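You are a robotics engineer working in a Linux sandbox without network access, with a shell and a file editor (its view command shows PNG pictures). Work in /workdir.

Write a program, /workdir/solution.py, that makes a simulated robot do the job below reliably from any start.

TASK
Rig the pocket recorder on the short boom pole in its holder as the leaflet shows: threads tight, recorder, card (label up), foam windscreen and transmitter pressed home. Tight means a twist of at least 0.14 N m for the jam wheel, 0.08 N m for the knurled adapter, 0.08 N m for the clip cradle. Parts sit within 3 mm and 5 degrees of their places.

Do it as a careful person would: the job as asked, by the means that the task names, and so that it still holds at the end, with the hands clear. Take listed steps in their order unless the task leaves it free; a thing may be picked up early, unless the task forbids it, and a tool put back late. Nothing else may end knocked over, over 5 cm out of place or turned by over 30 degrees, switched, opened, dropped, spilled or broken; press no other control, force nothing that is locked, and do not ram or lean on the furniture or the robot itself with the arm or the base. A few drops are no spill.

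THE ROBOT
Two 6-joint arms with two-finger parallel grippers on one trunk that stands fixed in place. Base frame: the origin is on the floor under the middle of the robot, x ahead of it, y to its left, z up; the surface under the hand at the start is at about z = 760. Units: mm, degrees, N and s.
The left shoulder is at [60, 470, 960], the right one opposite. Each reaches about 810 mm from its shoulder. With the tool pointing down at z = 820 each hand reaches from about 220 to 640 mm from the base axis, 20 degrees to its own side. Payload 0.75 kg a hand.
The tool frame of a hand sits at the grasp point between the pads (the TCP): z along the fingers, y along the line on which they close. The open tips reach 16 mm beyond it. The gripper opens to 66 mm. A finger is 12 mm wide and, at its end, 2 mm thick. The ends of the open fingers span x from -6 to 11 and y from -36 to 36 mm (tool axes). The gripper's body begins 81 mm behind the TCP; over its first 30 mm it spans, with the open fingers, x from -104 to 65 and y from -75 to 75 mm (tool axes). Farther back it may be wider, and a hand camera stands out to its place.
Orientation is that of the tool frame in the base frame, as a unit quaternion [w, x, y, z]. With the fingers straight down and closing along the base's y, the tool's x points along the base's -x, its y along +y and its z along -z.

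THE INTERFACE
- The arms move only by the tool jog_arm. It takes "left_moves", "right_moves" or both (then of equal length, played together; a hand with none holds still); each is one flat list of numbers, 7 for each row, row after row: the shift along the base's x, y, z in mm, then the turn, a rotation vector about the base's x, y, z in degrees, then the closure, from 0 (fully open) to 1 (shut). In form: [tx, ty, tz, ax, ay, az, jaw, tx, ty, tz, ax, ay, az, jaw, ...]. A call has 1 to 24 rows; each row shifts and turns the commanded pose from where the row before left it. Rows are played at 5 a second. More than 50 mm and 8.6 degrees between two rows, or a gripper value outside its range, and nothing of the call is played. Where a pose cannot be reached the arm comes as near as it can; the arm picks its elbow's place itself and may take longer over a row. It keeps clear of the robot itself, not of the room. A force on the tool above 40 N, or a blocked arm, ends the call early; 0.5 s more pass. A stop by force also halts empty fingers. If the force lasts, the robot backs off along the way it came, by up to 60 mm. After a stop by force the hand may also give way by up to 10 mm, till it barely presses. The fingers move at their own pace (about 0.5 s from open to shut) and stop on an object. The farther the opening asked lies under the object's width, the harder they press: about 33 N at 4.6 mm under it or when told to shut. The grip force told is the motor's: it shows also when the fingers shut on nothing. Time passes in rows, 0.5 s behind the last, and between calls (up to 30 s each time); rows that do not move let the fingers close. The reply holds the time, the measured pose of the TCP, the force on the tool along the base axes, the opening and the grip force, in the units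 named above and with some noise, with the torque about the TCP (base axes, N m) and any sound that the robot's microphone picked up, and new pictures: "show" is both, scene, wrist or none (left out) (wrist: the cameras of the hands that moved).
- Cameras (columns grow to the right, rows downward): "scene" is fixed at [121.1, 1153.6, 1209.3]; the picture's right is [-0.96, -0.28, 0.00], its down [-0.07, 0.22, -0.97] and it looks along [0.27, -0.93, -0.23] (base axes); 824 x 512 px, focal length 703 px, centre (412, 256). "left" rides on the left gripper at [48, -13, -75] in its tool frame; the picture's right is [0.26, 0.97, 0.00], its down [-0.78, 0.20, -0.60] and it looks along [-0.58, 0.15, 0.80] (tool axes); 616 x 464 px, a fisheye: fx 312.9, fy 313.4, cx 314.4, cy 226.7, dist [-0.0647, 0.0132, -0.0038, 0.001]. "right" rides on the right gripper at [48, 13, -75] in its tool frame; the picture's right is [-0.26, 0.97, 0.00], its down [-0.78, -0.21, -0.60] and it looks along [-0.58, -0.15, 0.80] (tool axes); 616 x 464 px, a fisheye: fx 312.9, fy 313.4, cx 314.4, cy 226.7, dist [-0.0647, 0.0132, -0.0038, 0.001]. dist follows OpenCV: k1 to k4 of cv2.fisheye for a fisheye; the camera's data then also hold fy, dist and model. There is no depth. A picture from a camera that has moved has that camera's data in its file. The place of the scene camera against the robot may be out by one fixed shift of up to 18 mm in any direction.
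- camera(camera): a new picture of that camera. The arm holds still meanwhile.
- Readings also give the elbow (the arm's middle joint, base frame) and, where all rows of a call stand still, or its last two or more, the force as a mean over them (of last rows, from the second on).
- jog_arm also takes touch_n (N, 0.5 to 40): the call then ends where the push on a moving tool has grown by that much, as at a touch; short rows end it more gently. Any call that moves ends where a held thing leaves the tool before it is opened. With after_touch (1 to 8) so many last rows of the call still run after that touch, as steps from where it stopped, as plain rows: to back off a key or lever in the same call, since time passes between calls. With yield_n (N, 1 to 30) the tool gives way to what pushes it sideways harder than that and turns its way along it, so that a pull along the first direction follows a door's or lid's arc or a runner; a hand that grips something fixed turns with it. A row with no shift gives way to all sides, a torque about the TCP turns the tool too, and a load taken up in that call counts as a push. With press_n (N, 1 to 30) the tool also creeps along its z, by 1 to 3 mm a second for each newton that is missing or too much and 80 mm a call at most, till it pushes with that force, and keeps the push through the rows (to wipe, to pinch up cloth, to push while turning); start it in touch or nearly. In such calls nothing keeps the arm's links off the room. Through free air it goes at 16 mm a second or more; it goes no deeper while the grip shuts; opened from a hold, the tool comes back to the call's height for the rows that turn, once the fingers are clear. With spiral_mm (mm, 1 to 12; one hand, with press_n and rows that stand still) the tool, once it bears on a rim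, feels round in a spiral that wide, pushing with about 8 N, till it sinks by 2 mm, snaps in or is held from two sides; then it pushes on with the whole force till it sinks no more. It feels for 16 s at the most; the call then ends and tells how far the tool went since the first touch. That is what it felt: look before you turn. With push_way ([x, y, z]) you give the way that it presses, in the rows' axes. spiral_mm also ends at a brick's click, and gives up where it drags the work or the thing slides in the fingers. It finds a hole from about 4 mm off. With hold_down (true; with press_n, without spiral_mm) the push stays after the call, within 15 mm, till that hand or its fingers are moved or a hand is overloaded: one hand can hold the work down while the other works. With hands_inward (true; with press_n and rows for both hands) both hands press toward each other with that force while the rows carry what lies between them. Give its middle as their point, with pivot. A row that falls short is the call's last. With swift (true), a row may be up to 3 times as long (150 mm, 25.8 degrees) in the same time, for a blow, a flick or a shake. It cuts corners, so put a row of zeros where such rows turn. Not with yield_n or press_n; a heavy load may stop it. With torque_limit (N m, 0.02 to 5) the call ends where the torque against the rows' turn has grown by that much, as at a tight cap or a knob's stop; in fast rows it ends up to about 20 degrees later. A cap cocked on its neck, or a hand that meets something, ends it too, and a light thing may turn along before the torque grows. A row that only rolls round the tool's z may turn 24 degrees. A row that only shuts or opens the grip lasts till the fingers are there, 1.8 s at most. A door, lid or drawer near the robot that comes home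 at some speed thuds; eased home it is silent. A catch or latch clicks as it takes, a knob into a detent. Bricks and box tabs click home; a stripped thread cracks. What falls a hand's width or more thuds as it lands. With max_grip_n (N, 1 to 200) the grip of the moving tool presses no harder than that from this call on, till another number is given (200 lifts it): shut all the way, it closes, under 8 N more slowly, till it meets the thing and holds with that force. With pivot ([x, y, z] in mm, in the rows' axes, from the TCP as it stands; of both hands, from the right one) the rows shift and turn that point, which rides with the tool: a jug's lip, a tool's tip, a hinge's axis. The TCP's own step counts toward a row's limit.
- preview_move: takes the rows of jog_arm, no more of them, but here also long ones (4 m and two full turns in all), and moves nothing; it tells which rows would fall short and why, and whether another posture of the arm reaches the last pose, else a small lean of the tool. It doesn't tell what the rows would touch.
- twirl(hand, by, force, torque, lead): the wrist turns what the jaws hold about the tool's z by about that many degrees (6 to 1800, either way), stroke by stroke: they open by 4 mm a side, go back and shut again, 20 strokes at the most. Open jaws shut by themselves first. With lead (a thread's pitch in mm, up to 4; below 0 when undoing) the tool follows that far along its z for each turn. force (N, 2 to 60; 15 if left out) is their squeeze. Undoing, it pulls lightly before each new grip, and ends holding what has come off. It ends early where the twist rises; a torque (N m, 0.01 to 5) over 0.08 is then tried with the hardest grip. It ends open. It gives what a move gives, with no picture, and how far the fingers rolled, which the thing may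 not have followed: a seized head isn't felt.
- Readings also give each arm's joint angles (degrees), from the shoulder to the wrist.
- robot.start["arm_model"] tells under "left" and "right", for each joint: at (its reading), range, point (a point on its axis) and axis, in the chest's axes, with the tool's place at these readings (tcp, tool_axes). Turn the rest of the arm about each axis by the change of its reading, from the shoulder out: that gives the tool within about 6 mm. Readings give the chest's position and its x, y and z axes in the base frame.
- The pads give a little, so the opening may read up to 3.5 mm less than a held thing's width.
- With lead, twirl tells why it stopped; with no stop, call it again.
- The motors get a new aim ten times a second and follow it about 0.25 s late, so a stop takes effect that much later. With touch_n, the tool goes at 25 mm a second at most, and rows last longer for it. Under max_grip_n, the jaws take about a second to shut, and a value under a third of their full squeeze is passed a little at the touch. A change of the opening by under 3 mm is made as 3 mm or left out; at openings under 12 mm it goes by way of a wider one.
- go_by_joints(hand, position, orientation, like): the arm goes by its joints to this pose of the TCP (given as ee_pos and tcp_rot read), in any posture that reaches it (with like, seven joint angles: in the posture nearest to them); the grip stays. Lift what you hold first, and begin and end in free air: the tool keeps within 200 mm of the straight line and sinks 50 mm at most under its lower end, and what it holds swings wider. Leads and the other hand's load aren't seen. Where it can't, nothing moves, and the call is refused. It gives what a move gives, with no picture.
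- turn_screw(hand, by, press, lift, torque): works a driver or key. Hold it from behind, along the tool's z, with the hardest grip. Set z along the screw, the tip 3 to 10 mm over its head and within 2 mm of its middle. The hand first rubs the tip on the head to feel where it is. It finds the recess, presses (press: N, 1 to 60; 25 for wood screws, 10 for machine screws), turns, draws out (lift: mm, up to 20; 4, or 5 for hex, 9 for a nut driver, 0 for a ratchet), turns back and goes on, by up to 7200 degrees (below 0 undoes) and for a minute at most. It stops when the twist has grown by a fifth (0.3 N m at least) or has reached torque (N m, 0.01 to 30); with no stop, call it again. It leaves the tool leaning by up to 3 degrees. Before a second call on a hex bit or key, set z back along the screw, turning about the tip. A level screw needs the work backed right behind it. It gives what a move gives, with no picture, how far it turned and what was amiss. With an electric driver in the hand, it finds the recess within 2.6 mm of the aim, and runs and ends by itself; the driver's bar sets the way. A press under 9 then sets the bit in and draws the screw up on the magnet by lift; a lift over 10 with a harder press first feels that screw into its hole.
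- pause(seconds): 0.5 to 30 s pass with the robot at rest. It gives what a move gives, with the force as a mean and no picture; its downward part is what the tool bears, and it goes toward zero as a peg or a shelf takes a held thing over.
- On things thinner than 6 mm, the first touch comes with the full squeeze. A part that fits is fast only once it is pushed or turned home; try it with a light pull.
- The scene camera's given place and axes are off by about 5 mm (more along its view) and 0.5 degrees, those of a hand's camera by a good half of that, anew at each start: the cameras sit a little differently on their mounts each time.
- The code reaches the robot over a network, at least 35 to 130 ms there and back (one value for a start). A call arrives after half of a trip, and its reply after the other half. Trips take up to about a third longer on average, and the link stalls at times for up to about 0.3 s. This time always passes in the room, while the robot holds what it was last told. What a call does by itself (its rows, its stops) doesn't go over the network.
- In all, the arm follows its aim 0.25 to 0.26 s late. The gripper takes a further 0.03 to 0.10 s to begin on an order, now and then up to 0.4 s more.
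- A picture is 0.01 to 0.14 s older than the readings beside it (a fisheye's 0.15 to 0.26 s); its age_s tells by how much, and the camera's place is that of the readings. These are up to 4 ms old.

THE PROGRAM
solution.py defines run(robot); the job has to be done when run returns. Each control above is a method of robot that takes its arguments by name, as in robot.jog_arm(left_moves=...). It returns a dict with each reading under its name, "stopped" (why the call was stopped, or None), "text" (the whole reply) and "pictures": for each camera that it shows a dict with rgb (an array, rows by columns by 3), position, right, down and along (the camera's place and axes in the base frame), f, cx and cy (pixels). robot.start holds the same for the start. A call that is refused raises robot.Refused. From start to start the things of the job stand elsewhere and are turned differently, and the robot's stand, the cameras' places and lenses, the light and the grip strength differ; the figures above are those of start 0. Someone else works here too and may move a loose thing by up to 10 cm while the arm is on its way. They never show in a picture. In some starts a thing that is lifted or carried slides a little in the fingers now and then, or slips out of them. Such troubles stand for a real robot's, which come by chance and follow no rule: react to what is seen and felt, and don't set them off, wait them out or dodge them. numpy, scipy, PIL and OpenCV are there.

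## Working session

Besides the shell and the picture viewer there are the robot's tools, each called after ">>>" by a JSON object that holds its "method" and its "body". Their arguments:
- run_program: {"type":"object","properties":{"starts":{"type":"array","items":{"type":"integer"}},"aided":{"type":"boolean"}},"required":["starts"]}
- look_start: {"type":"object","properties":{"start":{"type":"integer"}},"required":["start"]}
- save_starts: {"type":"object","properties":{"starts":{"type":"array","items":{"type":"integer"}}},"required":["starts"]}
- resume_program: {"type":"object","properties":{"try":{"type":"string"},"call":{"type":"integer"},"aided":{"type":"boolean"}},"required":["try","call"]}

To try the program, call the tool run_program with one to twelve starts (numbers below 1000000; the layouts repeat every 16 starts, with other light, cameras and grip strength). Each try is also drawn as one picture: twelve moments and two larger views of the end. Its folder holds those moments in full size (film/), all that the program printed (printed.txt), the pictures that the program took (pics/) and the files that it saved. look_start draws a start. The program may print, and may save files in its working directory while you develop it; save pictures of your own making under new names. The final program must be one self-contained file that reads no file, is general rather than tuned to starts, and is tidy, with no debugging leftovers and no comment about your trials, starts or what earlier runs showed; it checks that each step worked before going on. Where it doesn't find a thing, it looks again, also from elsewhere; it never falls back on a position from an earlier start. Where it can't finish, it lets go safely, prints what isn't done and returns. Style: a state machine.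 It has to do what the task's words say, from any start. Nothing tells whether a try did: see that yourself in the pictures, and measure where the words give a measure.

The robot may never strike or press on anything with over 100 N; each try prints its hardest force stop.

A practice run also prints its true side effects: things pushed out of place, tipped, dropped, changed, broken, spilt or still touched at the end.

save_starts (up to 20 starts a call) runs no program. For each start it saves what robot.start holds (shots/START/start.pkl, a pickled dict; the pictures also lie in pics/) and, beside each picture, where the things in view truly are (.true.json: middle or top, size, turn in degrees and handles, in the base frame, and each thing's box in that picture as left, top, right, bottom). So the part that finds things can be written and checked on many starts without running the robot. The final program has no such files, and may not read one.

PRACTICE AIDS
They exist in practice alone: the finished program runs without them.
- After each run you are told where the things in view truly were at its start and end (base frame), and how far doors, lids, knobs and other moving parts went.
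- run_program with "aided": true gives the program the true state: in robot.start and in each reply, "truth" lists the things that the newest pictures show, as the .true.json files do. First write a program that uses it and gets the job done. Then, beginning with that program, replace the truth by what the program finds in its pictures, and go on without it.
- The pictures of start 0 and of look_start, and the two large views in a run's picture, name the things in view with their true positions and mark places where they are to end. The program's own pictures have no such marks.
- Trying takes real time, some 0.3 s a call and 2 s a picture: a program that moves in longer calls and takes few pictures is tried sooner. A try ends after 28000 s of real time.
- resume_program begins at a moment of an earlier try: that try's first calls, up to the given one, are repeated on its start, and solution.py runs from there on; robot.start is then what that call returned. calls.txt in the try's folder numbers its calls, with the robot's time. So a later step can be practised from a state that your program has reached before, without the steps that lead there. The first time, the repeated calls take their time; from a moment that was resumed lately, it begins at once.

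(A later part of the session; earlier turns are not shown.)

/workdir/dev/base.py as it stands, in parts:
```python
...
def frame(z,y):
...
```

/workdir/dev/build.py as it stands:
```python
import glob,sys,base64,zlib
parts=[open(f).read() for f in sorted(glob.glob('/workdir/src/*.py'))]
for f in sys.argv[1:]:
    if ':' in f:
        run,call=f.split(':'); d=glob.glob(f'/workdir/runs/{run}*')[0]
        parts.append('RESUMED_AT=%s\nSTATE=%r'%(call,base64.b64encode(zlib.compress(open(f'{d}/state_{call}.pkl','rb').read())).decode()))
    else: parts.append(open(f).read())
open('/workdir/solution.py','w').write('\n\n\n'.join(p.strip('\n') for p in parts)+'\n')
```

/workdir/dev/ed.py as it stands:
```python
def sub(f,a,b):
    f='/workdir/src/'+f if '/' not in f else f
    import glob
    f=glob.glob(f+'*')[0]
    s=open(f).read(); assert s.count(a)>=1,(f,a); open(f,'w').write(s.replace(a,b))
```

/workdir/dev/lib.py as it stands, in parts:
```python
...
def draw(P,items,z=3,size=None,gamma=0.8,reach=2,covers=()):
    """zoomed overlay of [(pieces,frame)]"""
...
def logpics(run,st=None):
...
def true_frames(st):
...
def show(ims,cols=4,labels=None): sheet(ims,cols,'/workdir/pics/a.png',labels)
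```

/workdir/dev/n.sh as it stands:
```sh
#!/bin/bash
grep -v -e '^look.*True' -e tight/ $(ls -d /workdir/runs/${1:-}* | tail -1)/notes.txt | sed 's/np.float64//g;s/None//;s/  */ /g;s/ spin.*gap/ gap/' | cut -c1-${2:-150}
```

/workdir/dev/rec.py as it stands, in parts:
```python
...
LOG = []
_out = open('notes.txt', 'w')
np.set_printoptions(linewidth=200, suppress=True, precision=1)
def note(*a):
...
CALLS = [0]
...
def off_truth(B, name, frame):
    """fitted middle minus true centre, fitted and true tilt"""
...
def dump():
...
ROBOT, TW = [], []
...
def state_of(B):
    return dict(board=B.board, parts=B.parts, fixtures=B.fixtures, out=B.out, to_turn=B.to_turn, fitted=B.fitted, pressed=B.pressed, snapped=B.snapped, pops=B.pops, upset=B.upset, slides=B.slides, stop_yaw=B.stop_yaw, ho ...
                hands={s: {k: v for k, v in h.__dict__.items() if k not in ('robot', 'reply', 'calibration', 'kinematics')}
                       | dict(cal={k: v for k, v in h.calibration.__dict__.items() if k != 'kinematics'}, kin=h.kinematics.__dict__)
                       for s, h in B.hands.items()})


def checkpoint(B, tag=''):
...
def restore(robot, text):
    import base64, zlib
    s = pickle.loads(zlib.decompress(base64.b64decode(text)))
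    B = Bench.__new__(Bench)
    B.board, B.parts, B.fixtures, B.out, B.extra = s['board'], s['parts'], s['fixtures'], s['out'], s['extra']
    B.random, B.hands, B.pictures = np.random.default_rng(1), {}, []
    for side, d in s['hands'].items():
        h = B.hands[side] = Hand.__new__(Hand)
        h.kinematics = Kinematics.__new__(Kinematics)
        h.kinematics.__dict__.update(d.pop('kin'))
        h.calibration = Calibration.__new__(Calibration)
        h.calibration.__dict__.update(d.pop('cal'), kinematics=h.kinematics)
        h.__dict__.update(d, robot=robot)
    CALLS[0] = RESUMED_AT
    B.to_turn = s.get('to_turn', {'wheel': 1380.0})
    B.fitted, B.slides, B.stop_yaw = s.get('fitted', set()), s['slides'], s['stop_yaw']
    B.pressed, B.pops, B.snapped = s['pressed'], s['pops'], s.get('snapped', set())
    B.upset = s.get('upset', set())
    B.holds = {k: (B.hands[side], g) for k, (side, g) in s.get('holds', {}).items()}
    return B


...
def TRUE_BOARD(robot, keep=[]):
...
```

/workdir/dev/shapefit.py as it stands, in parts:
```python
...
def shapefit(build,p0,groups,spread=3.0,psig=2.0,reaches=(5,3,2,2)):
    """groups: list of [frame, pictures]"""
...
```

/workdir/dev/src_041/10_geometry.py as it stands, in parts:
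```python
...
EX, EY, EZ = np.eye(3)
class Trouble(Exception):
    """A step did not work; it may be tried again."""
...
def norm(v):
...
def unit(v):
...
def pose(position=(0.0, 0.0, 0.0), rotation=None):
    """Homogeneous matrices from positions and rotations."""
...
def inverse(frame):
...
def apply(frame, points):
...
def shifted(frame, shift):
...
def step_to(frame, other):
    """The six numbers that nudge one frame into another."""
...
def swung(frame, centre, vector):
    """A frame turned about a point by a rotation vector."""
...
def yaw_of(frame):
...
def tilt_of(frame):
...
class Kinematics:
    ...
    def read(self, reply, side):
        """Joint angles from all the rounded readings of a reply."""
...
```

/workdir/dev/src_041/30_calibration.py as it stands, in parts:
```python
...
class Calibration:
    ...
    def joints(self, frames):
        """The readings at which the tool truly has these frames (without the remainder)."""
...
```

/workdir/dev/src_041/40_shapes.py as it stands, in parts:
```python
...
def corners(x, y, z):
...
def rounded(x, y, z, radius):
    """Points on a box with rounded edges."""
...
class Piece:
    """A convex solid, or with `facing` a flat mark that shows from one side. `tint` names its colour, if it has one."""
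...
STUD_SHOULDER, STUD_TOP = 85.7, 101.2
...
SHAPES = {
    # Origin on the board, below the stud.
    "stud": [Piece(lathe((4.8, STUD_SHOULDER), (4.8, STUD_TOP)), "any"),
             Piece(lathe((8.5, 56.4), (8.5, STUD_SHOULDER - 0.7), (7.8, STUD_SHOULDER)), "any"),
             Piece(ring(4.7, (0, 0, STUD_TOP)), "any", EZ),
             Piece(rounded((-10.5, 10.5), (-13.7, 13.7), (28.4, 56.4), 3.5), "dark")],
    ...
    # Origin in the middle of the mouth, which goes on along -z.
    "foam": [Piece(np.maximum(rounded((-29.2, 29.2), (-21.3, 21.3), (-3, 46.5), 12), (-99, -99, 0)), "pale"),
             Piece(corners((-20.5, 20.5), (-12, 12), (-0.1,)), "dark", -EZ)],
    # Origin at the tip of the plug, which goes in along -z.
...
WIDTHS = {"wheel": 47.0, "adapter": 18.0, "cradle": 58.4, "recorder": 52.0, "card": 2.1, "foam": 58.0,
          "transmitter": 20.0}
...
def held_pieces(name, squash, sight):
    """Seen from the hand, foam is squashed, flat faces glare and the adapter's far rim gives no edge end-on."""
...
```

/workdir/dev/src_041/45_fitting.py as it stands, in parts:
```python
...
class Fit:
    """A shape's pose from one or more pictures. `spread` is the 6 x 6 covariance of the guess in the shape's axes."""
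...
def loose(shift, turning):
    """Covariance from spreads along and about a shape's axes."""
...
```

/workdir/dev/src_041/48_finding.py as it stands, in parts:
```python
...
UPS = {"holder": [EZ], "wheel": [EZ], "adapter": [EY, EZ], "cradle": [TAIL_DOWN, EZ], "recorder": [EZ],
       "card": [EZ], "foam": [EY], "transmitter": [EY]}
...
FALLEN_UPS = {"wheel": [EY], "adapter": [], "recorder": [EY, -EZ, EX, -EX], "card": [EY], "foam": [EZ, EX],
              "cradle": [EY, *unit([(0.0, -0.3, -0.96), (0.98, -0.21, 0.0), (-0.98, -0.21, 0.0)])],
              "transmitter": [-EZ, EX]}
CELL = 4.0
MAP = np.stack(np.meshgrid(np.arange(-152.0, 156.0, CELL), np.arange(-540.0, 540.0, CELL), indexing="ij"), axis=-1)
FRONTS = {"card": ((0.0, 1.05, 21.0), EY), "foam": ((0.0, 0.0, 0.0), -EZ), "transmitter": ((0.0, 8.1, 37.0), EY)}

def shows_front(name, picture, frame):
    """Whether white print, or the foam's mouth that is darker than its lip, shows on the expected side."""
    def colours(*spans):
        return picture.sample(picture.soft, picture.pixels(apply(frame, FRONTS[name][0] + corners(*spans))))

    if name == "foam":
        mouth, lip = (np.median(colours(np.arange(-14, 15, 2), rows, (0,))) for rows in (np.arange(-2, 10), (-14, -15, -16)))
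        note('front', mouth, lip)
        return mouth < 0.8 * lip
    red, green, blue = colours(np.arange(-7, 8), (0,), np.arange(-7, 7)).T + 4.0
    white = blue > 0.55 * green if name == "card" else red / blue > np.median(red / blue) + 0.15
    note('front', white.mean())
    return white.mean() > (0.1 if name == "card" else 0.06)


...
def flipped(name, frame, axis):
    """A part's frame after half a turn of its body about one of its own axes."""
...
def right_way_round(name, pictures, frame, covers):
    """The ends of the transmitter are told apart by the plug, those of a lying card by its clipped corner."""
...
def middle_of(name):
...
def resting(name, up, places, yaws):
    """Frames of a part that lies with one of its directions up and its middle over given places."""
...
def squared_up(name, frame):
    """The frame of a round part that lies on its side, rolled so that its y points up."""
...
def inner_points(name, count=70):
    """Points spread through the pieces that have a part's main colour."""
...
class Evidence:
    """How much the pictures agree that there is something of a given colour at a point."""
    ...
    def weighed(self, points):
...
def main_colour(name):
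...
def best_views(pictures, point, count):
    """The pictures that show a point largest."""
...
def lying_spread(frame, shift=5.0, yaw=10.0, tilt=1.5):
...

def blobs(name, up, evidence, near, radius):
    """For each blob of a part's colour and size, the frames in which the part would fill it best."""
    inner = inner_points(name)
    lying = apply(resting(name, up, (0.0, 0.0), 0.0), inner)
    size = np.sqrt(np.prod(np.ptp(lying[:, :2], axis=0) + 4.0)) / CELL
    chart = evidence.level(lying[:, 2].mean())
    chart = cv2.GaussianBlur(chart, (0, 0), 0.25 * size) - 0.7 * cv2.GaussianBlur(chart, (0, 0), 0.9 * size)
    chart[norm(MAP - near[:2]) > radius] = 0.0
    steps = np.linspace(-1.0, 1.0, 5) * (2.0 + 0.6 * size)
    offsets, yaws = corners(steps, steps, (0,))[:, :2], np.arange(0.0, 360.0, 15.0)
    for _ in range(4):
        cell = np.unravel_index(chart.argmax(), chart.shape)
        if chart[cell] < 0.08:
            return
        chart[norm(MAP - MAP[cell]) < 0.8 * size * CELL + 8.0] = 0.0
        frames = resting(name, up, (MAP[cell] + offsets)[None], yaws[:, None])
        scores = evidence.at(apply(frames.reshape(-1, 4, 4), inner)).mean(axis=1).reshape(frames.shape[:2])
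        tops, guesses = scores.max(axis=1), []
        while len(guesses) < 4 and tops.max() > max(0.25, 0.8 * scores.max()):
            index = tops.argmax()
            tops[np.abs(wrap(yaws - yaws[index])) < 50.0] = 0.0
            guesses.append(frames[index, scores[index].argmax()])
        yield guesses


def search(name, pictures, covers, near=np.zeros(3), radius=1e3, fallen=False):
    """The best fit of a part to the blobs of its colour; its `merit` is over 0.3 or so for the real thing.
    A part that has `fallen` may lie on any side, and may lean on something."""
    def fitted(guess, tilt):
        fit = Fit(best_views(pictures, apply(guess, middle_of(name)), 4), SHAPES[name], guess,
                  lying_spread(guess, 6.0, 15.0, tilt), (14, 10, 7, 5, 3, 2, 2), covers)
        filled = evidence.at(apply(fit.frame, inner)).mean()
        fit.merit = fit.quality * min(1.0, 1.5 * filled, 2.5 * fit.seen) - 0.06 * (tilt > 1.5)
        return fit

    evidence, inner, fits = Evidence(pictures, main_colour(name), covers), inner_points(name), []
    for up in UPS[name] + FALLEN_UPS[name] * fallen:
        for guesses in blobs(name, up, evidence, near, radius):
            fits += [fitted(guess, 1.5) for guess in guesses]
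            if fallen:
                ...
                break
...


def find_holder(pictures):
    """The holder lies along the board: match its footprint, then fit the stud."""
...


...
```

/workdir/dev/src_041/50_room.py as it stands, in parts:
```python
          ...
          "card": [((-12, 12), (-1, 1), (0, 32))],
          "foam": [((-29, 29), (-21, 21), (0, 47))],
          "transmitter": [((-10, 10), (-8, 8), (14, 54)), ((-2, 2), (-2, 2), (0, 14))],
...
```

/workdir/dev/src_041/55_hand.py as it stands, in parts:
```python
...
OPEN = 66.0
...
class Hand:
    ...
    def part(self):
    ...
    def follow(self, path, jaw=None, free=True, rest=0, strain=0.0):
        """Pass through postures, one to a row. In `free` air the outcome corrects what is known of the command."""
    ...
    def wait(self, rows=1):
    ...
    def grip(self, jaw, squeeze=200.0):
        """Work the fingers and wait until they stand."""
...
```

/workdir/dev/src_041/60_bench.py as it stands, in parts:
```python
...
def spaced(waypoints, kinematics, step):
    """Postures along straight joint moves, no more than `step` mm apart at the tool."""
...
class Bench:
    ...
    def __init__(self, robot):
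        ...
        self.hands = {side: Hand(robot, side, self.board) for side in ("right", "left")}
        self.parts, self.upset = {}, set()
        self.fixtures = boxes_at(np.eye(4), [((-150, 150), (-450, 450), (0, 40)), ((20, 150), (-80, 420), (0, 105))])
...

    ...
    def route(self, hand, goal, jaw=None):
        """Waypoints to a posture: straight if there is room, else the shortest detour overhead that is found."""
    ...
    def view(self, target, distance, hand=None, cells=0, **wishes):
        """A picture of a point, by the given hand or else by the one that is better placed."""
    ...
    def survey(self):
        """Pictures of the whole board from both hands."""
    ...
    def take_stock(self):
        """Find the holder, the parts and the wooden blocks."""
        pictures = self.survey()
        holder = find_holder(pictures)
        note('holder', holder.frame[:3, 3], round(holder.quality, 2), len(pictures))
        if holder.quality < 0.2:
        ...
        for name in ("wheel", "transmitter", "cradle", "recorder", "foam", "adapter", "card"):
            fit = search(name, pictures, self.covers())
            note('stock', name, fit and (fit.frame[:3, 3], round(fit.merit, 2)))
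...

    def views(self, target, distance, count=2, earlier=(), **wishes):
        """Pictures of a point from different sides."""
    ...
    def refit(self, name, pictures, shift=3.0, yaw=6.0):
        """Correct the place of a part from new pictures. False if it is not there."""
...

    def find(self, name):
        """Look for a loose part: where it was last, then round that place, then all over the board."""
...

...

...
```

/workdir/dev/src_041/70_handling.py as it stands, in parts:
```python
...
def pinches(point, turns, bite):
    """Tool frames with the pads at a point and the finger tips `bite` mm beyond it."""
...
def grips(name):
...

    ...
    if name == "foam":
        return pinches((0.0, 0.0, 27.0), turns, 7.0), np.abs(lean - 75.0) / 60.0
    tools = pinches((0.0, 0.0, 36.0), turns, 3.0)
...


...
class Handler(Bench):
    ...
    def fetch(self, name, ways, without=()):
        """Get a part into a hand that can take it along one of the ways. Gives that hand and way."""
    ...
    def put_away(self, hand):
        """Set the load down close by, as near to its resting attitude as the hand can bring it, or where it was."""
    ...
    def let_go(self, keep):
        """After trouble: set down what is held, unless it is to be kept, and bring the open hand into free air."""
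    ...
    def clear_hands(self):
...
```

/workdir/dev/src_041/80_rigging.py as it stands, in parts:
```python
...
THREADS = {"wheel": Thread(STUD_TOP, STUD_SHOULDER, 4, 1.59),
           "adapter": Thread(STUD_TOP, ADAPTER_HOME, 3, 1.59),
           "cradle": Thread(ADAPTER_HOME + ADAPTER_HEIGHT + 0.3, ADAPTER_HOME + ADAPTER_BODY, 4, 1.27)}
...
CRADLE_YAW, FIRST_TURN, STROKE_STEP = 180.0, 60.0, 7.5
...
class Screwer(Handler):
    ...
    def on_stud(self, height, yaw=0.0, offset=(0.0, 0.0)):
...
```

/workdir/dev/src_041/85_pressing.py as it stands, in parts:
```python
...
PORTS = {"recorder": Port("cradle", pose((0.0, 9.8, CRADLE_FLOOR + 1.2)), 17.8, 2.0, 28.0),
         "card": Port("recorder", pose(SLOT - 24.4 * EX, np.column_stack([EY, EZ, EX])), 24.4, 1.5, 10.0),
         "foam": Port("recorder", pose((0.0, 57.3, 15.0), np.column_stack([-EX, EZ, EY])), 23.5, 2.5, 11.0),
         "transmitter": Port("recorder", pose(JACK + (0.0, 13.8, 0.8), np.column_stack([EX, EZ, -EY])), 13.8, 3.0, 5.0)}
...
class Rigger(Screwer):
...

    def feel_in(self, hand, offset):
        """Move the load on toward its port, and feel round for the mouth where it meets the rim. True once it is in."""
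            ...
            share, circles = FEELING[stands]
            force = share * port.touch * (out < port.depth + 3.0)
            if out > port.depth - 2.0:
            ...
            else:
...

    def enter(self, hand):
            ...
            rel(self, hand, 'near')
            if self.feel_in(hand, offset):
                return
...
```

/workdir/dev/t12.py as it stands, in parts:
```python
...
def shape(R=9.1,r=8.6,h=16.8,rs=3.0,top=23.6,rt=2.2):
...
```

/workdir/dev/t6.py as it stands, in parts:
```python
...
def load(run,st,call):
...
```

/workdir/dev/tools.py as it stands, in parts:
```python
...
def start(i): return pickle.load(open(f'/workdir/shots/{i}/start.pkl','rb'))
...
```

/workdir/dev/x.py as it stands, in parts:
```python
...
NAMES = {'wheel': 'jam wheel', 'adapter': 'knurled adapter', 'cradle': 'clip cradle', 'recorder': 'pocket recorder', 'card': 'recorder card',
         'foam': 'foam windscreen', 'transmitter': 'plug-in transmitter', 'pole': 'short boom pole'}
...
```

```bash
cd /workdir/dev; cat > t8.py <<'E'
from t6 import *
from shapefit import shapefit
groups=[]
for run,st in ((41,10),(41,0),(39,14),(39,9),(38,6),(37,1)):
    L=logpics(run,st); k=[i for i,P in enumerate(L) if P.e['load']=='foam'][0]
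    F=resting('foam',EY,(0,0),0.0); d=F[:3,2]; F=resting('foam',EY,(0,0),-90-math.degrees(math.atan2(d[1],d[0]))); F[:2,3]=(96.8,-301.3)
    Ps=[P for P in L[k-5:k] if P.e['gap']>5 and norm(P.frame[:3,3]-F[:3,3])<230 and P.located]
    f=Fit(Ps,SHAPES['foam'],F,lying_spread(F,3,3,0.1)); print(run,st,len(Ps),f.frame[:3,3],f.quality)
    groups.append([f.frame,Ps,np.array([2,.3,2,.1,2,.1])])
pickle.dump([(g[0],) for g in groups],open('/tmp/g.pkl','wb'))
ims=[draw(P,[(SHAPES['foam'],g[0])],size=380) for g in groups[:3] for P in g[1][-4:]]
show(ims,4)
def build(w,h,L,r,low,taper,mw,mh):
    p=np.maximum(rounded((-w,w),(-h,h),(low,L),r),(-99,-99,0)); p[:,:2]*=(1-taper*0.01*p[:,2:]/46)
    return [Piece(p,'pale'),Piece(corners((-mw,mw),(-mh,mh),(-0.1,)),'dark',-EZ)]
shapefit(build,dict(w=29.2,h=21.3,L=46.5,r=12,low=-3,taper=0,mw=20.5,mh=12),groups,psig=4.0)
E
python t8.py
```

```text
41 10 5 [ 101.51 -302.02   21.34] 0.08150438852935246
41 0 5 [  94.14 -298.8    21.3 ] 0.06224552188634775
39 14 5 [  95.13 -301.08   21.29] 0.0662729905085421
39 9 5 [  98.08 -298.64   21.5 ] 0.059005074204285385
38 6 5 [  96.6  -299.29   21.34] 0.05887781191048303
37 1 5 [  98.32 -301.52   21.2 ] 0.07548865435067079
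{'w': 30.63, 'h': 20.01, 'L': 48.7, 'r': 12.12, 'low': -3.0, 'taper': 1.4, 'mw': 20.49, 'mh': 14.27} med 0.11
```

View /workdir/pics/a.png

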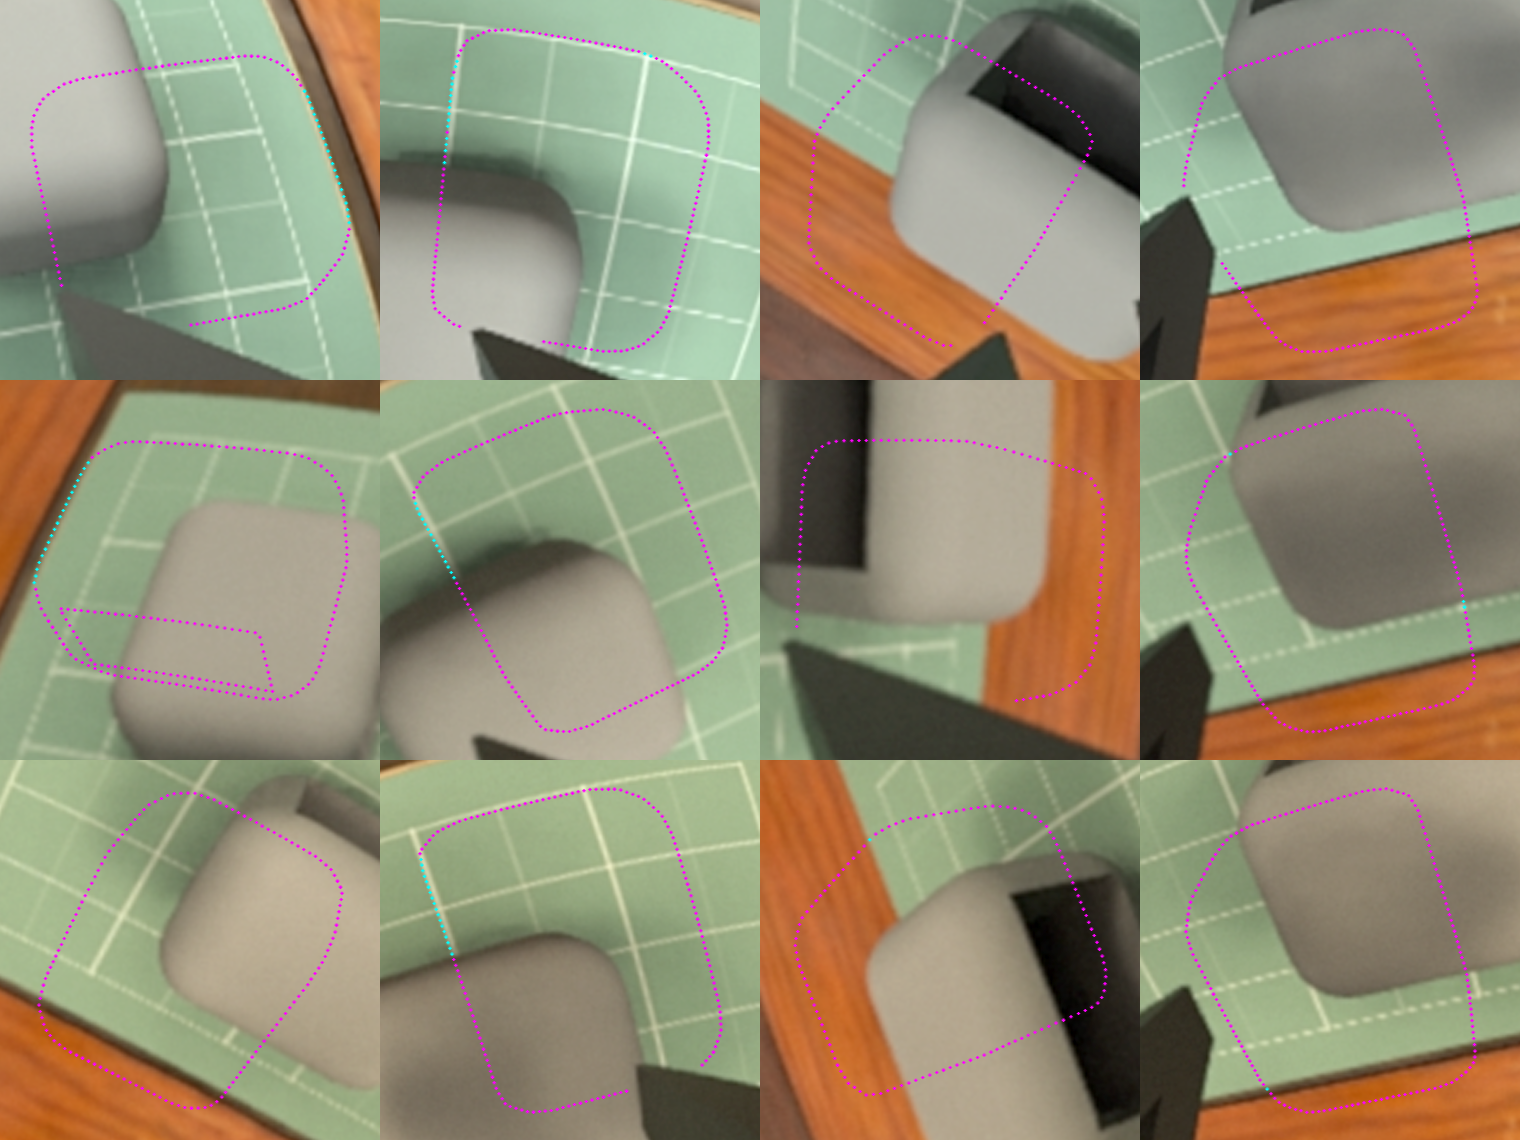

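```bash
cd /workdir/dev; cat > t8.py <<'E'
from t6 import *
from shapefit import shapefit
groups=[]
for run,st in ((41,10),(41,0),(39,14),(39,9),(38,6),(37,1)):
    L=logpics(run,st); k=[i for i,P in enumerate(L) if P.e['load']=='foam'][0]
    F=true_frames(st)['foam']
    Ps=[P for P in L[k-5:k] if P.e['gap']>5 and norm(P.frame[:3,3]-F[:3,3])<230 and P.located]
    f=Fit(Ps,SHAPES['foam'],F,lying_spread(F,3,3,0.1)); print(run,st,len(Ps),F[:3,3],f.frame[:3,3],f.quality)
    groups.append([f.frame,Ps,np.array([2,.3,2,.1,2,.1])])
ims=[draw(P,[(SHAPES['foam'],g[0])],size=380) for g in groups[:2] for P in g[1][-3:]]
def build(w,h,L,r,low,taper,mw,mh):
    p=np.maximum(rounded((-w,w),(-h,h),(low,L),r),(-99,-99,0)); p[:,:2]*=(1-taper*0.01*p[:,2:]/46)
    return [Piece(p,'pale'),Piece(corners((-mw,mw),(-mh,mh),(-0.1,)),'dark',-EZ)]
pcs,frs=shapefit(build,dict(w=29.2,h=21.3,L=46.5,r=12,low=-3,taper=0,mw=20.5,mh=12),groups,psig=4.0)
print([f[:3,3] for f in frs])
ims+=[draw(P,[(pcs,f)],size=380) for g,f in zip(groups[:2],frs) for P in g[1][-3:]]
show(ims,6)
E
python t8.py
```

```text
41 10 5 [  51.75 -300.     21.3 ] [  52.29 -301.25   20.88] 0.45346743229963604
41 0 5 [  51.75 -300.     21.3 ] [  51.96 -301.12   21.2 ] 0.4314371866567501
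39 14 5 [  51.75 -300.     21.3 ] [  52.14 -301.33   20.96] 0.4814527515043075
39 9 5 [  51.75 -300.     21.3 ] [  51.96 -301.27   21.04] 0.48611611498901247
38 6 5 [  51.75 -300.     21.3 ] [  52.02 -301.17   21.08] 0.44910946011427655
37 1 5 [  51.75 -300.     21.3 ] [  52.05 -301.38   20.88] 0.41425385347865057
{'w': 29.07, 'h': 21.25, 'L': 47.87, 'r': 11.88, 'low': -0.36, 'taper': 0.0, 'mw': 20.29, 'mh': 11.23} med 0.22
[array([  50.75, -301.25,   20.92]), array([  50.68, -301.21,   20.88]), array([  50.64, -301.26,   21.03]), array([  50.62, -301.22,   21.1 ]), array([  50.65, -301.22,   21.09]), array([  50.72, -301.3 ,   20.81])]
```

View /workdir/pics/a.png

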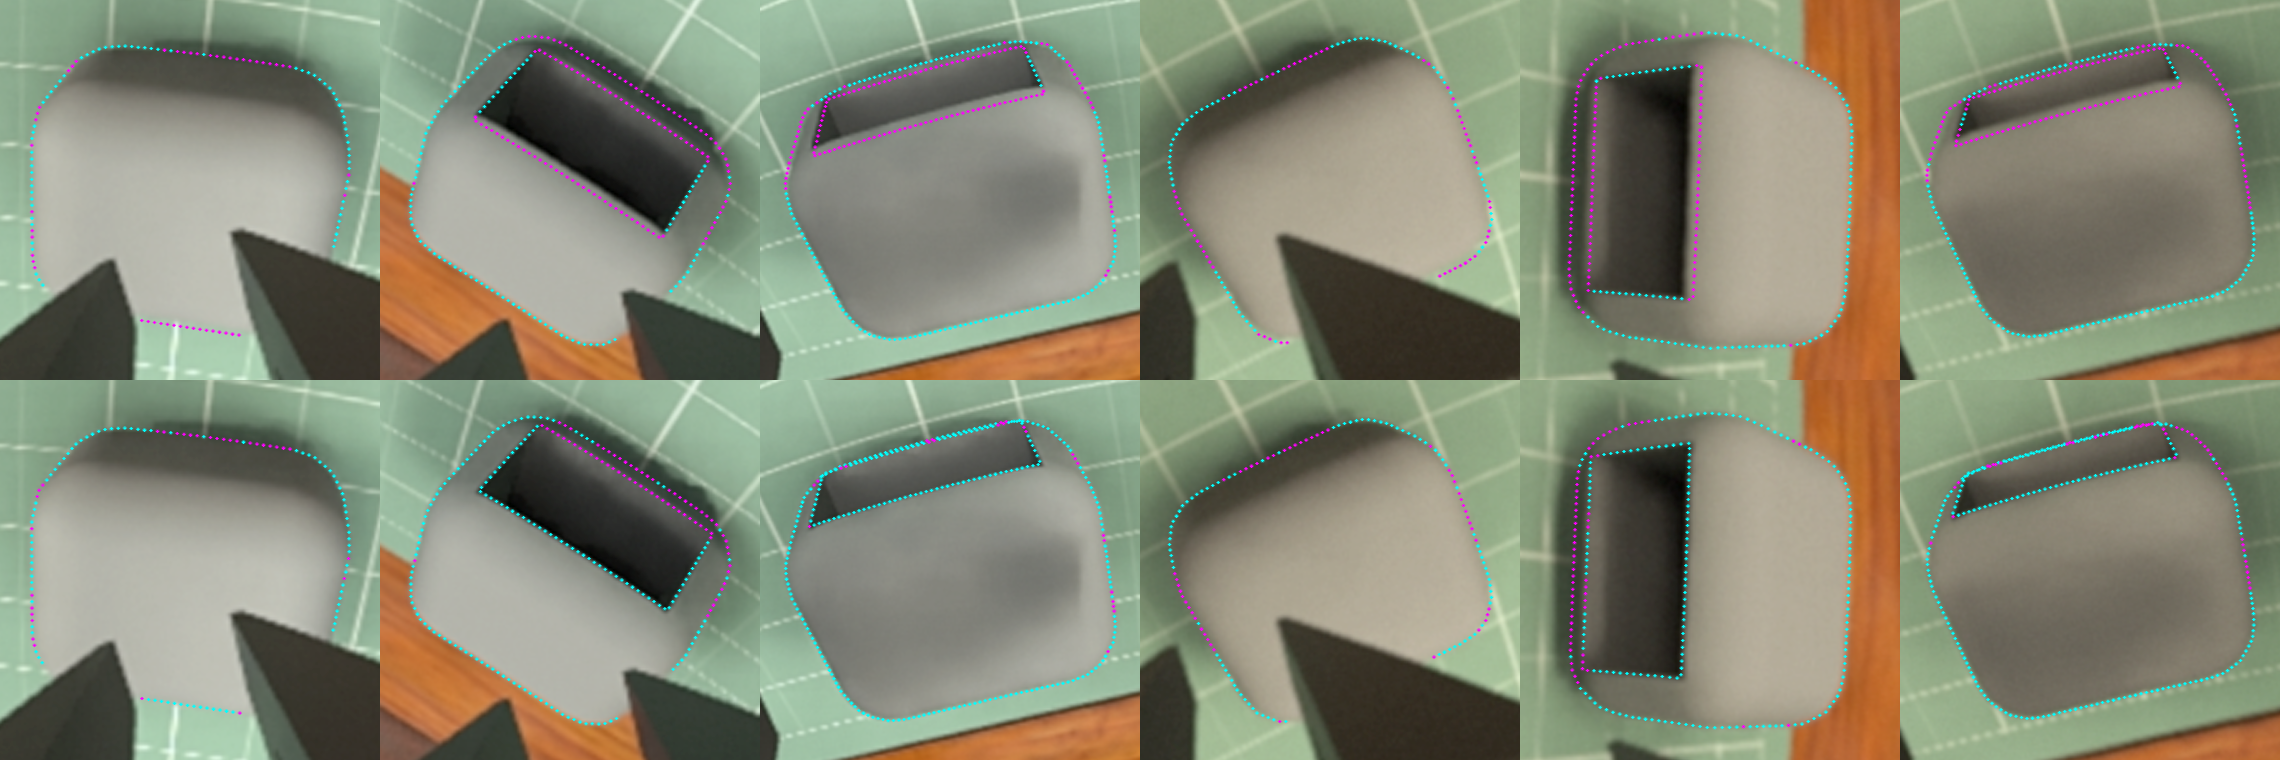

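```bash
cd /workdir/dev; cat >> t8.py <<'E'
def build(w,h,L,r,mw,mh,d):
    return [Piece(rounded((-w,w),(-h,h),(0,L),r),'pale'),Piece(corners((-mw,mw),(-mh,mh),(d,)),'dark',-EZ)]
for g,f in zip(groups,frs): g[0]=f
pcs,frs=shapefit(build,dict(w=29.1,h=21.2,L=48,r=12,mw=20.3,mh=11.2,d=0),groups,psig=4.0)
for g,f in zip(groups,frs):
    a=Fit(g[1],pcs,f,lying_spread(f,3,3)); b=Fit(g[1][-1:],pcs,f,lying_spread(f,3,6)); print(f[:3,3],round(a.quality,2),step_to(f,a.frame),round(b.quality,2),step_to(f,b.frame))
E
python t8.py | tail -7
```

```text
{'w': 29.07, 'h': 21.25, 'L': 48.25, 'r': 11.89, 'mw': 20.3, 'mh': 11.24, 'd': 0.3} med 0.21
[  50.35 -301.25   20.94] 0.67 [ 0.01  0.    0.02 -0.02  0.02  0.03] 0.76 [ 0.04 -0.    0.03  0.3   0.06  0.15]
[  50.28 -301.23   20.86] 0.63 [ 0.    0.02 -0.02 -0.19  0.02 -0.03] 0.7 [ 0.04 -0.16  0.19  0.33  0.03  0.35]
[  50.26 -301.27   21.02] 0.7 [-0.02  0.    0.01 -0.04  0.09  0.09] 0.74 [0.03 0.23 0.   0.4  0.3  0.83]
[  50.27 -301.23   21.06] 0.73 [ 0.01 -0.01  0.01 -0.01 -0.   -0.03] 0.82 [-0.02 -0.14  0.07  0.27  0.    0.15]
[  50.28 -301.22   21.06] 0.69 [-0.02 -0.    0.02 -0.06  0.07 -0.03] 0.77 [0.05 0.05 0.06 0.09 0.12 0.5 ]
[  50.35 -301.31   20.77] 0.64 [ 0.01 -0.    0.02 -0.09  0.03 -0.05] 0.74 [ 0.09  0.06  0.05  0.35 -0.05  0.32]
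```

```bash
cd /workdir/dev; cat > e.py <<'E'
from ed import sub
sub('40','''    "foam": [Piece(np.maximum(rounded((-29.2, 29.2), (-21.3, 21.3), (-3, 46.5), 12), (-99, -99, 0)), "pale"),
             Piece(corners((-20.5, 20.5), (-12, 12), (-0.1,)), "dark", -EZ)],''','''    "foam": [Piece(rounded((-29.1, 29.1), (-21.2, 21.2), (0, 48), 11.9), "pale"),
             Piece(corners((-20.3, 20.3), (-11.2, 11.2), (0,)), "dark", -EZ)],''')
sub('50','(-21, 21), (0, 47))]','(-21, 21), (0, 48))]')
sub('70','pinches((0.0, 0.0, 27.0), turns, 7.0)','pinches((0.0, 0.0, 28.0), turns, 7.0)')
sub('85','pose((0.0, 57.3, 15.0), np.column_stack([-EX, EZ, EY])), 23.5','pose((0.0, 56.0, 15.0), np.column_stack([-EX, EZ, EY])), 25.0')
sub('85','def feel_in(self, hand, offset):','def feel_in(self, hand, offset, doubt):')
sub('85','(out < port.depth + 3.0)','(out < port.depth + doubt)')
sub('85','self.feel_in(hand, offset):','self.feel_in(hand, offset, 3.0 + 1.5 * attempt):')
sub('48','''        mouth, lip = (np.median(colours(np.arange(-14, 15, 2), rows, (0,))) for rows in (np.arange(-2, 10), (-14, -15, -16)))''',
'''        mouth, lip = (np.median(colours(np.arange(-14, 15, 2), rows, (1,))) for rows in (np.arange(-2, 9), (-13, -14, -15)))''')
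sub('48','''    chart[norm(MAP - near[:2]) > radius] = 0.0
''','''    chart[(chart < cv2.dilate(chart, np.ones((5, 5), np.uint8))) | ~region] = 0.0
''')
sub('48','def blobs(name, up, evidence, near, radius):','def blobs(name, up, evidence, region):')
s=open('/workdir/src/48_finding.py').read()
a,b=s.index('def search('),s.index('def find_holder(')
s=s[:a]+'''def search(name, pictures, covers, masks, region, fallen=False):
    """The best fit of a part to the blobs of its colour in a region of the map, where no `masks` show.
    A part that has `fallen` may lie on any side, and may lean on something."""
    def fitted(guess, tilt):
        fit = Fit(best_views(pictures, apply(guess, middle_of(name)), 4), SHAPES[name], guess,
                  lying_spread(guess, 6.0, 15.0, tilt), (14, 10, 7, 5, 3, 2, 2), covers)
        total, weights = evidence.weighed(apply(fit.frame, inner))
        filled = (total.mean() + 0.01) / (weights.mean() + 0.06)
        fit.merit, fit.tilt = fit.quality * min(1.0, 1.5 * filled, 2.5 * fit.seen) - 0.06 * (tilt > 1.5), tilt
        return fit

    evidence, inner, fits = Evidence(pictures, main_colour(name), masks), inner_points(name), []
    for up in UPS[name] + FALLEN_UPS[name] * fallen:
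        for guesses in blobs(name, up, evidence, region):
            fits += [fitted(guess, 1.5) for guess in guesses]
            if fallen:
                fits += [fitted(fitted(guess, 15.0).frame, 6.0) for guess in guesses]
            if any(fit.merit > BELIEVED[name] + 0.2 for fit in fits):
                break
    for fit in sorted(fits, key=lambda fit: -fit.merit)[:2]:
        if max(other.merit for other in fits) < BELIEVED[name] + 0.2:
            shifts = 0.1 * np.ptp(inner, axis=0).max() * np.vstack([0 * EX, fit.frame[:3, :3].T, -fit.frame[:3, :3].T])
            fits += [fitted(shifted(swung(fit.frame, apply(fit.frame, middle_of(name)), yaw * EZ), shift * (1, 1, 0)), fit.tilt)
                     for shift in shifts for yaw in (0.0, 180.0) if abs(shift[2]) <= norm(shift[:2])]
    return max(fits, key=lambda fit: fit.merit, default=None)


'''+s[b:]
s=s.replace('''CELL = 4.0
''','''# The least merit of a fit from close by that is taken for the real thing.
BELIEVED = {"wheel": 0.45, "adapter": 0.33, "cradle": 0.33, "recorder": 0.48, "card": 0.33, "foam": 0.4, "transmitter": 0.42}
CELL = 4.0
''').replace('''FRONTS = {''','''EVERYWHERE = np.ones(MAP.shape[:2], bool)
FRONTS = {''')
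open('/workdir/src/48_finding.py','w').write(s)
s=open('/workdir/src/60_bench.py').read()
a=s.index('    def find(self, name):')
s=s[:a]+'''    def spot_part(self, name, pictures, region, least):
        """Search pictures for a part, and take note of its place if it is there. One that fell may lie on the holder."""
        fallen, covers = name in self.upset, self.covers(name)
        for masks in [covers] + [self.covers(name, "holder")] * (fallen and name != "cradle"):
            fit = search(name, pictures, covers, masks, region, fallen)
            note('find', name, region.sum(), fit and (fit.frame[:3, 3], fit.frame[2, :3], round(float(fit.merit), 2), off_truth(self, name, fit.frame)))
            if fit and fit.merit > least:
                self.parts[name] = squared_up(name, fit.frame)
                return True
        return False

    def find(self, name):
        """Look for a loose part: where it was last, then round that place, then all over the board."""
        unsearched, least = EVERYWHERE.copy(), max(0.28, BELIEVED[name] - 0.06 * self.searches[name])
        for attempt in range(5):
            if name in self.parts:
                spot = apply(self.parts[name], middle_of(name))
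                pictures = self.views(spot, 175.0, 2 + (name in self.upset), without=(name,))
                if spot[2] > STUD_SHOULDER and self.refit(name, pictures):
                    return
                away = norm(MAP - spot[:2])
                if self.spot_part(name, pictures, away < 35.0, least):
                    self.parts[name] = right_way_round(name, pictures, self.parts[name], self.covers(name))
                    return self.find_front(name)
                if attempt > 0 and name in self.upset:
                    unsearched &= away > 20.0
                self.upset.update([name] * (attempt > 0))
                pictures = self.views(spot * (1, 1, 0), 290.0, 3, pictures, elevation=70.0, without=(name,))
                if self.spot_part(name, pictures, unsearched & (away < 200.0), 0.8 * least):
                    continue
                del self.parts[name]
            self.upset.add(name)
            self.spot_part(name, self.survey(), unsearched, 0.7 * least)
        self.searches[name] += 1
        raise Trouble("the %s was not found" % name)

    def find_front(self, name):
        """The outlines do not tell where the foam's mouth and the labels are: look for them on both sides.
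        If only one side can be seen well, and is blank, the other is the front."""
        if name not in FRONTS or (name == "card" and self.parts[name][2, 2] < 0.9) or (
                name == "transmitter" and name not in self.upset):
            return
        spot, facing = FRONTS[name]
        sides, eyes, blank = [self.parts[name], flipped(name, self.parts[name], np.cross(facing, EX))], [[], []], [0.0, 0.0]
        for side in (0, 1, 0, 1):
            frame = sides[side]
            middle, outward = apply(frame, spot), frame[:3, :3] @ facing
            if outward[2] < -0.7:
                continue
            picture = self.view(middle, 150.0, toward=-outward - 0.8 * EZ, without=(name,), unlike=eyes[side])
            eyes[side].append(picture.frame[:3, 3])
            fit = Fit([picture], SHAPES[name][:1], frame, lying_spread(frame, 1.5, 3.0), covers=self.covers(name))
            squarely = unit(picture.frame[:3, 3] - middle) @ outward
            note('squarely', round(squarely, 2))
            if squarely > 0.3 and shows_front(name, picture, fit.frame):
                self.parts[name] = frame
                return
            blank[side] = max(blank[side], squarely)
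        if min(blank) > min(0.5, max(blank) - 0.15):
            raise Trouble("the front of the %s was not seen" % name)
        self.parts[name] = sides[np.argmin(blank)]
'''
s=s.replace('self.parts, self.upset = {}, set()','self.parts, self.upset, self.searches = {}, set(), dict.fromkeys(WIDTHS, 0)')
s=s.replace('fit = search(name, pictures, self.covers())','fit = search(name, pictures, self.covers(), self.covers(), EVERYWHERE)')
s=s.replace('''        pictures = self.survey()
        holder =''','''        pictures = self.survey()
        self.board = np.mean([hand.calibration.terms[:3] for hand in self.hands.values()], axis=0)
        holder =''')
open('/workdir/src/60_bench.py','w').write(s)
sub('/workdir/dev/rec.py','upset=B.upset,','upset=B.upset, searches=B.searches,')
sub('/workdir/dev/rec.py',"    B.upset = s.get('upset', set())\n","    B.upset, B.searches = s.get('upset', set()), s.get('searches', dict.fromkeys(WIDTHS, 0))\n")
E
python e.py; cat > t7.py <<'E'
from t6 import *
L=logpics(41,12); idx=[i for i,P in enumerate(L) if 624<P.e['call']<640]; print(idx)
B=load(41,12,624); Ps=[L[i] for i in idx[:3]]; spot=apply(B.parts['recorder'],middle_of('recorder')); print(spot)
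for r in (35,200):
  for masks in (B.covers('recorder'),B.covers('recorder','holder')):
    t=time.time(); f=search('recorder',Ps,B.covers('recorder'),masks,norm(MAP-spot[:2])<r,True); print(r,f and (f.merit,f.quality,f.seen,f.frame[:3,3],yaw_of(f.frame),tilt_of(f.frame)),time.time()-t)
show([draw(P,[(SHAPES['recorder'],f.frame)]) for P in Ps],3)
E
python t7.py
```

```text
[69, 70, 71, 72]
[-76.56 -47.24  15.1 ]
35 (0.7492846910781841, 0.7492846910781841, 1.0, array([-76.04, -52.12,  -0.12]), -6.818237291984731, 0.14904126523776065) 6.3841633796691895
35 (0.5481897587463933, 0.5481897587463933, 1.0, array([-76.06, -52.24,  30.04]), 173.16837007557626, 179.92132325636004) 9.430958032608032
200 (0.7492846910781841, 0.7492846910781841, 1.0, array([-76.04, -52.12,  -0.12]), -6.818237291984731, 0.14904126523776065) 5.95961594581604
200 (0.5481897587463933, 0.5481897587463933, 1.0, array([-76.06, -52.24,  30.04]), 173.16837007557626, 179.92132325636004) 20.73461890220642
```

```bash
cd /workdir/runs; grep -B2 -H 'held thing left' 0[234]*/notes.txt | grep -v -e '^--' | sed 's/notes.txt//; s/np.float64//g; s/  */ /g' | cut -c1-105 | grep -v tight/ | tail -50
```

```text
028_start10/-stroke 163 [0.1 0.09 0.08] 46.2 [-4.6 -4.1 -5.8] [-0.3 0.3 0. 0.2 -0. -0.1]
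028_start10/-stroke 170 [0.1 0.02 0.13] 46.2 [ 0.4 0.9 -6.6] [-0.3 0.6 0.2 0.1 -0.2 -0.5]
028_start10/: call 178 jog_arm stopped in row 6 (right hand): the held thing left the tool; the commanded
028_start10/- call 213 jog_arm None ['stops so far: 1']
028_start10/- call 214 jog_arm None ['stops so far: 1']
028_start10/: call 215 jog_arm stopped in row 2 (right hand): the held thing left the tool; the commanded
036_start3/-inspect adapter [-0. 0. -0. 0.3 0. -0. ] 0.57 0.75 16.9 TRUTH [-0.6 0. 0.7] tilt 91/92
036_start3/: call 239 jog_arm stopped in row 6 (right hand): the held thing left the tool; the commanded 
039_start12/-inspect card [ 0.7 0.4 0.1 -0. 0.4 -0.1] 0.74 0.41 1.0 TRUTH [-0.1 -1.6 1.6] tilt 0/0
039_start12/: call 652 jog_arm stopped in row 18 (right hand): the held thing left the tool; the commande
039_start15/-inspect adapter [-0.3 -2.1 -0.3 0.6 1. 0.1] 0.57 0.64 16.9 TRUTH [ 0.1 7.7 -1.5] tilt 89/90
039_start15/: call 235 jog_arm stopped in row 7 (right hand): the held thing left the tool; the commanded
039_start15/-inspect card [-0.5 0.4 -0.3 0. 0.5 -0. ] 0.7 0.43 0.9 TRUTH [-1.2 -0.8 -0.4] tilt 2/2
039_start15/: call 732 jog_arm stopped in row 20 (right hand): the held thing left the tool; the commande
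039_start9/-inspect adapter [-0.1 0.4 -0.1 -0.3 0.1 -0. ] 0.58 0.74 17.0 TRUTH [-1. 0.7 0.1] tilt 89/89
039_start9/: call 248 jog_arm stopped in row 5 (right hand): the held thing left the tool; the commanded 
041_start11/-refit adapter [ 0.1 -0.4 -0.8 -0.6 0. -0.1] 0.78 1.0 TRUTH [ 0.6 0.2 -0.2] tilt 90/90
041_start11/-take adapter [ 0. -0. 0.6 0. -0. -0. ] [ 1.5 -1.7 1.8]
041_start11/: call 263 jog_arm stopped in row 1 (right hand): the held thing left the tool; the commanded
041_start12/-refit recorder [-0.1 -0.2 0.1 -0.1 0.1 -0. ] 0.81 1.0 TRUTH [ 1.5 12.9 0.1] tilt 0/0
041_start12/-take recorder [-1.1 0.5 -0.5 0. 0.1 0. ] [-0.1 0. -3.6]
041_start12/: call 618 jog_arm stopped in row 7 (right hand): the held thing left the tool; the commanded
041_start12/-take recorder [-0.3 0.9 -0.9 -0.2 -0.2 0.1] [-0.6 0. 1.8]
041_start12/-TROUBLE 643 set in the recorder the recorder slipped out of the fingers 
041_start12/: call 644 jog_arm stopped in row 1 (right hand): the held thing left the tool; the commanded
```

```bash
cd /workdir/dev; cat > e.py <<'E'
from ed import sub
sub('48','''    """The ends of the transmitter are told apart by the plug, those of a lying card by its clipped corner."""''',
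'''    """The ends of the transmitter are told apart by the plug, those of a lying card by its clipped corner, and the
    faces of the recorder by its keys."""''')
sub('48','''    if name == "card" and frame[2, 2] < 0.9:
        fits = [Fit(pictures, held_pieces(name, 0.0, EY), flipped(name, frame, axis), loose(0.5, 1.0), (3, 2, 2), covers)
                for axis in (0 * EX, EX, EY, EZ)]
        note('corner', [round(fit.quality, 2) for fit in fits])
        return max(fits, key=lambda fit: fit.quality).frame
''','''    if name in ("card", "recorder") and frame[2, 2] < 0.9:
        fits = [Fit(pictures, held_pieces(name, 0.0, EY), flipped(name, frame, axis), loose(0.5, 1.0), (3, 2, 2), covers)
                for axis in (0 * EX, EX, EY, EZ)]
        note('corner', [(round(fit.quality, 2), fit.count) for fit in fits])
        return max(fits, key=lambda fit: (fit.quality - 0.35) * fit.count).frame
''')
sub('45','self.frame, self.spread, self.quality, self.seen = guess, spread, 0.0, 0.0','self.frame, self.spread, self.quality, self.seen, self.count = guess, spread, 0.0, 0.0, 0')
E
python e.py; cat > e42.py <<'E'
DROP_PARTS = ['wheel', 'adapter', 'cradle', 'recorder', 'foam', 'transmitter']
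DROPS = 2


def ways_for(B, name):
    if name in THREADS:
        t = THREADS[name]
        steps = ((t.rim + 25.0, 0.0), (t.rim, 0.0), (t.entry, FIRST_TURN / 2), (t.entry, FIRST_TURN))
        yaws = [CRADLE_YAW] if name == "cradle" else np.arange(0.0, 360.0, 15.0)
        return np.array([[B.on_stud(z, yaw - turned) for z, turned in steps] for yaw in yaws])
    home = B.on_stud(THREADS['cradle'].home, 180.0) @ PORTS['recorder'].home
    if name != 'recorder':
        home = home @ PORTS[name].home
    return np.array([[home @ pose(out * EZ) for out in (PORTS[name].depth + 22.0, PORTS[name].depth, 0.0)]])


def get(B, name, without=()):
    for tries in range(4):
        try:
            B.extra = dict(state=name); checkpoint(B, 'get ' + name)
            return B.fetch(name, ways_for(B, name), without)
        except (Trouble, ArithmeticError, LookupError, ValueError, cv2.error) as trouble:
            note('TROUBLE', CALLS[0], name, trouble, '' if isinstance(trouble, Trouble) else 'Error ' + traceback.format_exc())
            B.upset.add(name)
            B.let_go(False)
    return None, None


def drop_tests(robot, B, names, without=()):
    rng = np.random.default_rng(int(robot.start['pictures']['scene']['rgb'].sum()) + SEED)
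    for name in names:
        for k in range(DROPS + 1):
            first = CALLS[0]
            hand, way = get(B, name, without)
            note('RESULT', name, k, 'FAILED' if hand is None else 'ok', CALLS[0] - first)
            if hand is None:
                break
            try:
                if k == DROPS:
                    B.put_away(hand)
                    break
                path = spaced(B.route(hand, hand.calibration.joints(way[0] @ inverse(hand.seat))), hand.kinematics, 40.0)
                hand.follow(path[:rng.integers(len(path) // 4, len(path)) + 1])
                note('DROP', name, hand.part[:3, 3], hand.part[2, :3])
                hand.grip(OPEN); hand.wait(3)
            except Trouble as trouble:
                pass
            B.upset.add(name)
            B.let_go(False)
            r = robot.camera(camera='scene')
            for t in r['truth']:
                if t['name'] == NAMES[name]: note('LANDED', np.array(t['centre']) - TRUE_BOARD(robot), t['yaw'], t['tilt'])


SEED = 0


def experiment(robot):
    ROBOT.append(robot)
    B = Rigger(robot)
    B.take_stock()
    drop_tests(robot, B, DROP_PARTS)
    B.clear_hands()
E
cat > d.sh <<'E'
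#!/bin/bash
for d in /workdir/runs/${1}*; do echo "== $(basename $d)"; grep -e ^RESULT -e ^LANDED -e ^TROUBLE -e Error $d/notes.txt | grep -v 'RESULT [a-z]* 0 ok' | sed 's/  */ /g; s/RESULT //; s/TROUBLE/   T/' | awk '/^LANDED/{l=$0; sub(/LANDED /,"",l); next} /^   T/{print; next} {print $0, "  <-", l; l=""}' | cut -c1-${2:-120}; done
E
chmod +x d.sh; python build.py rec.py x.py e42.py
```

```text
(no output)
```

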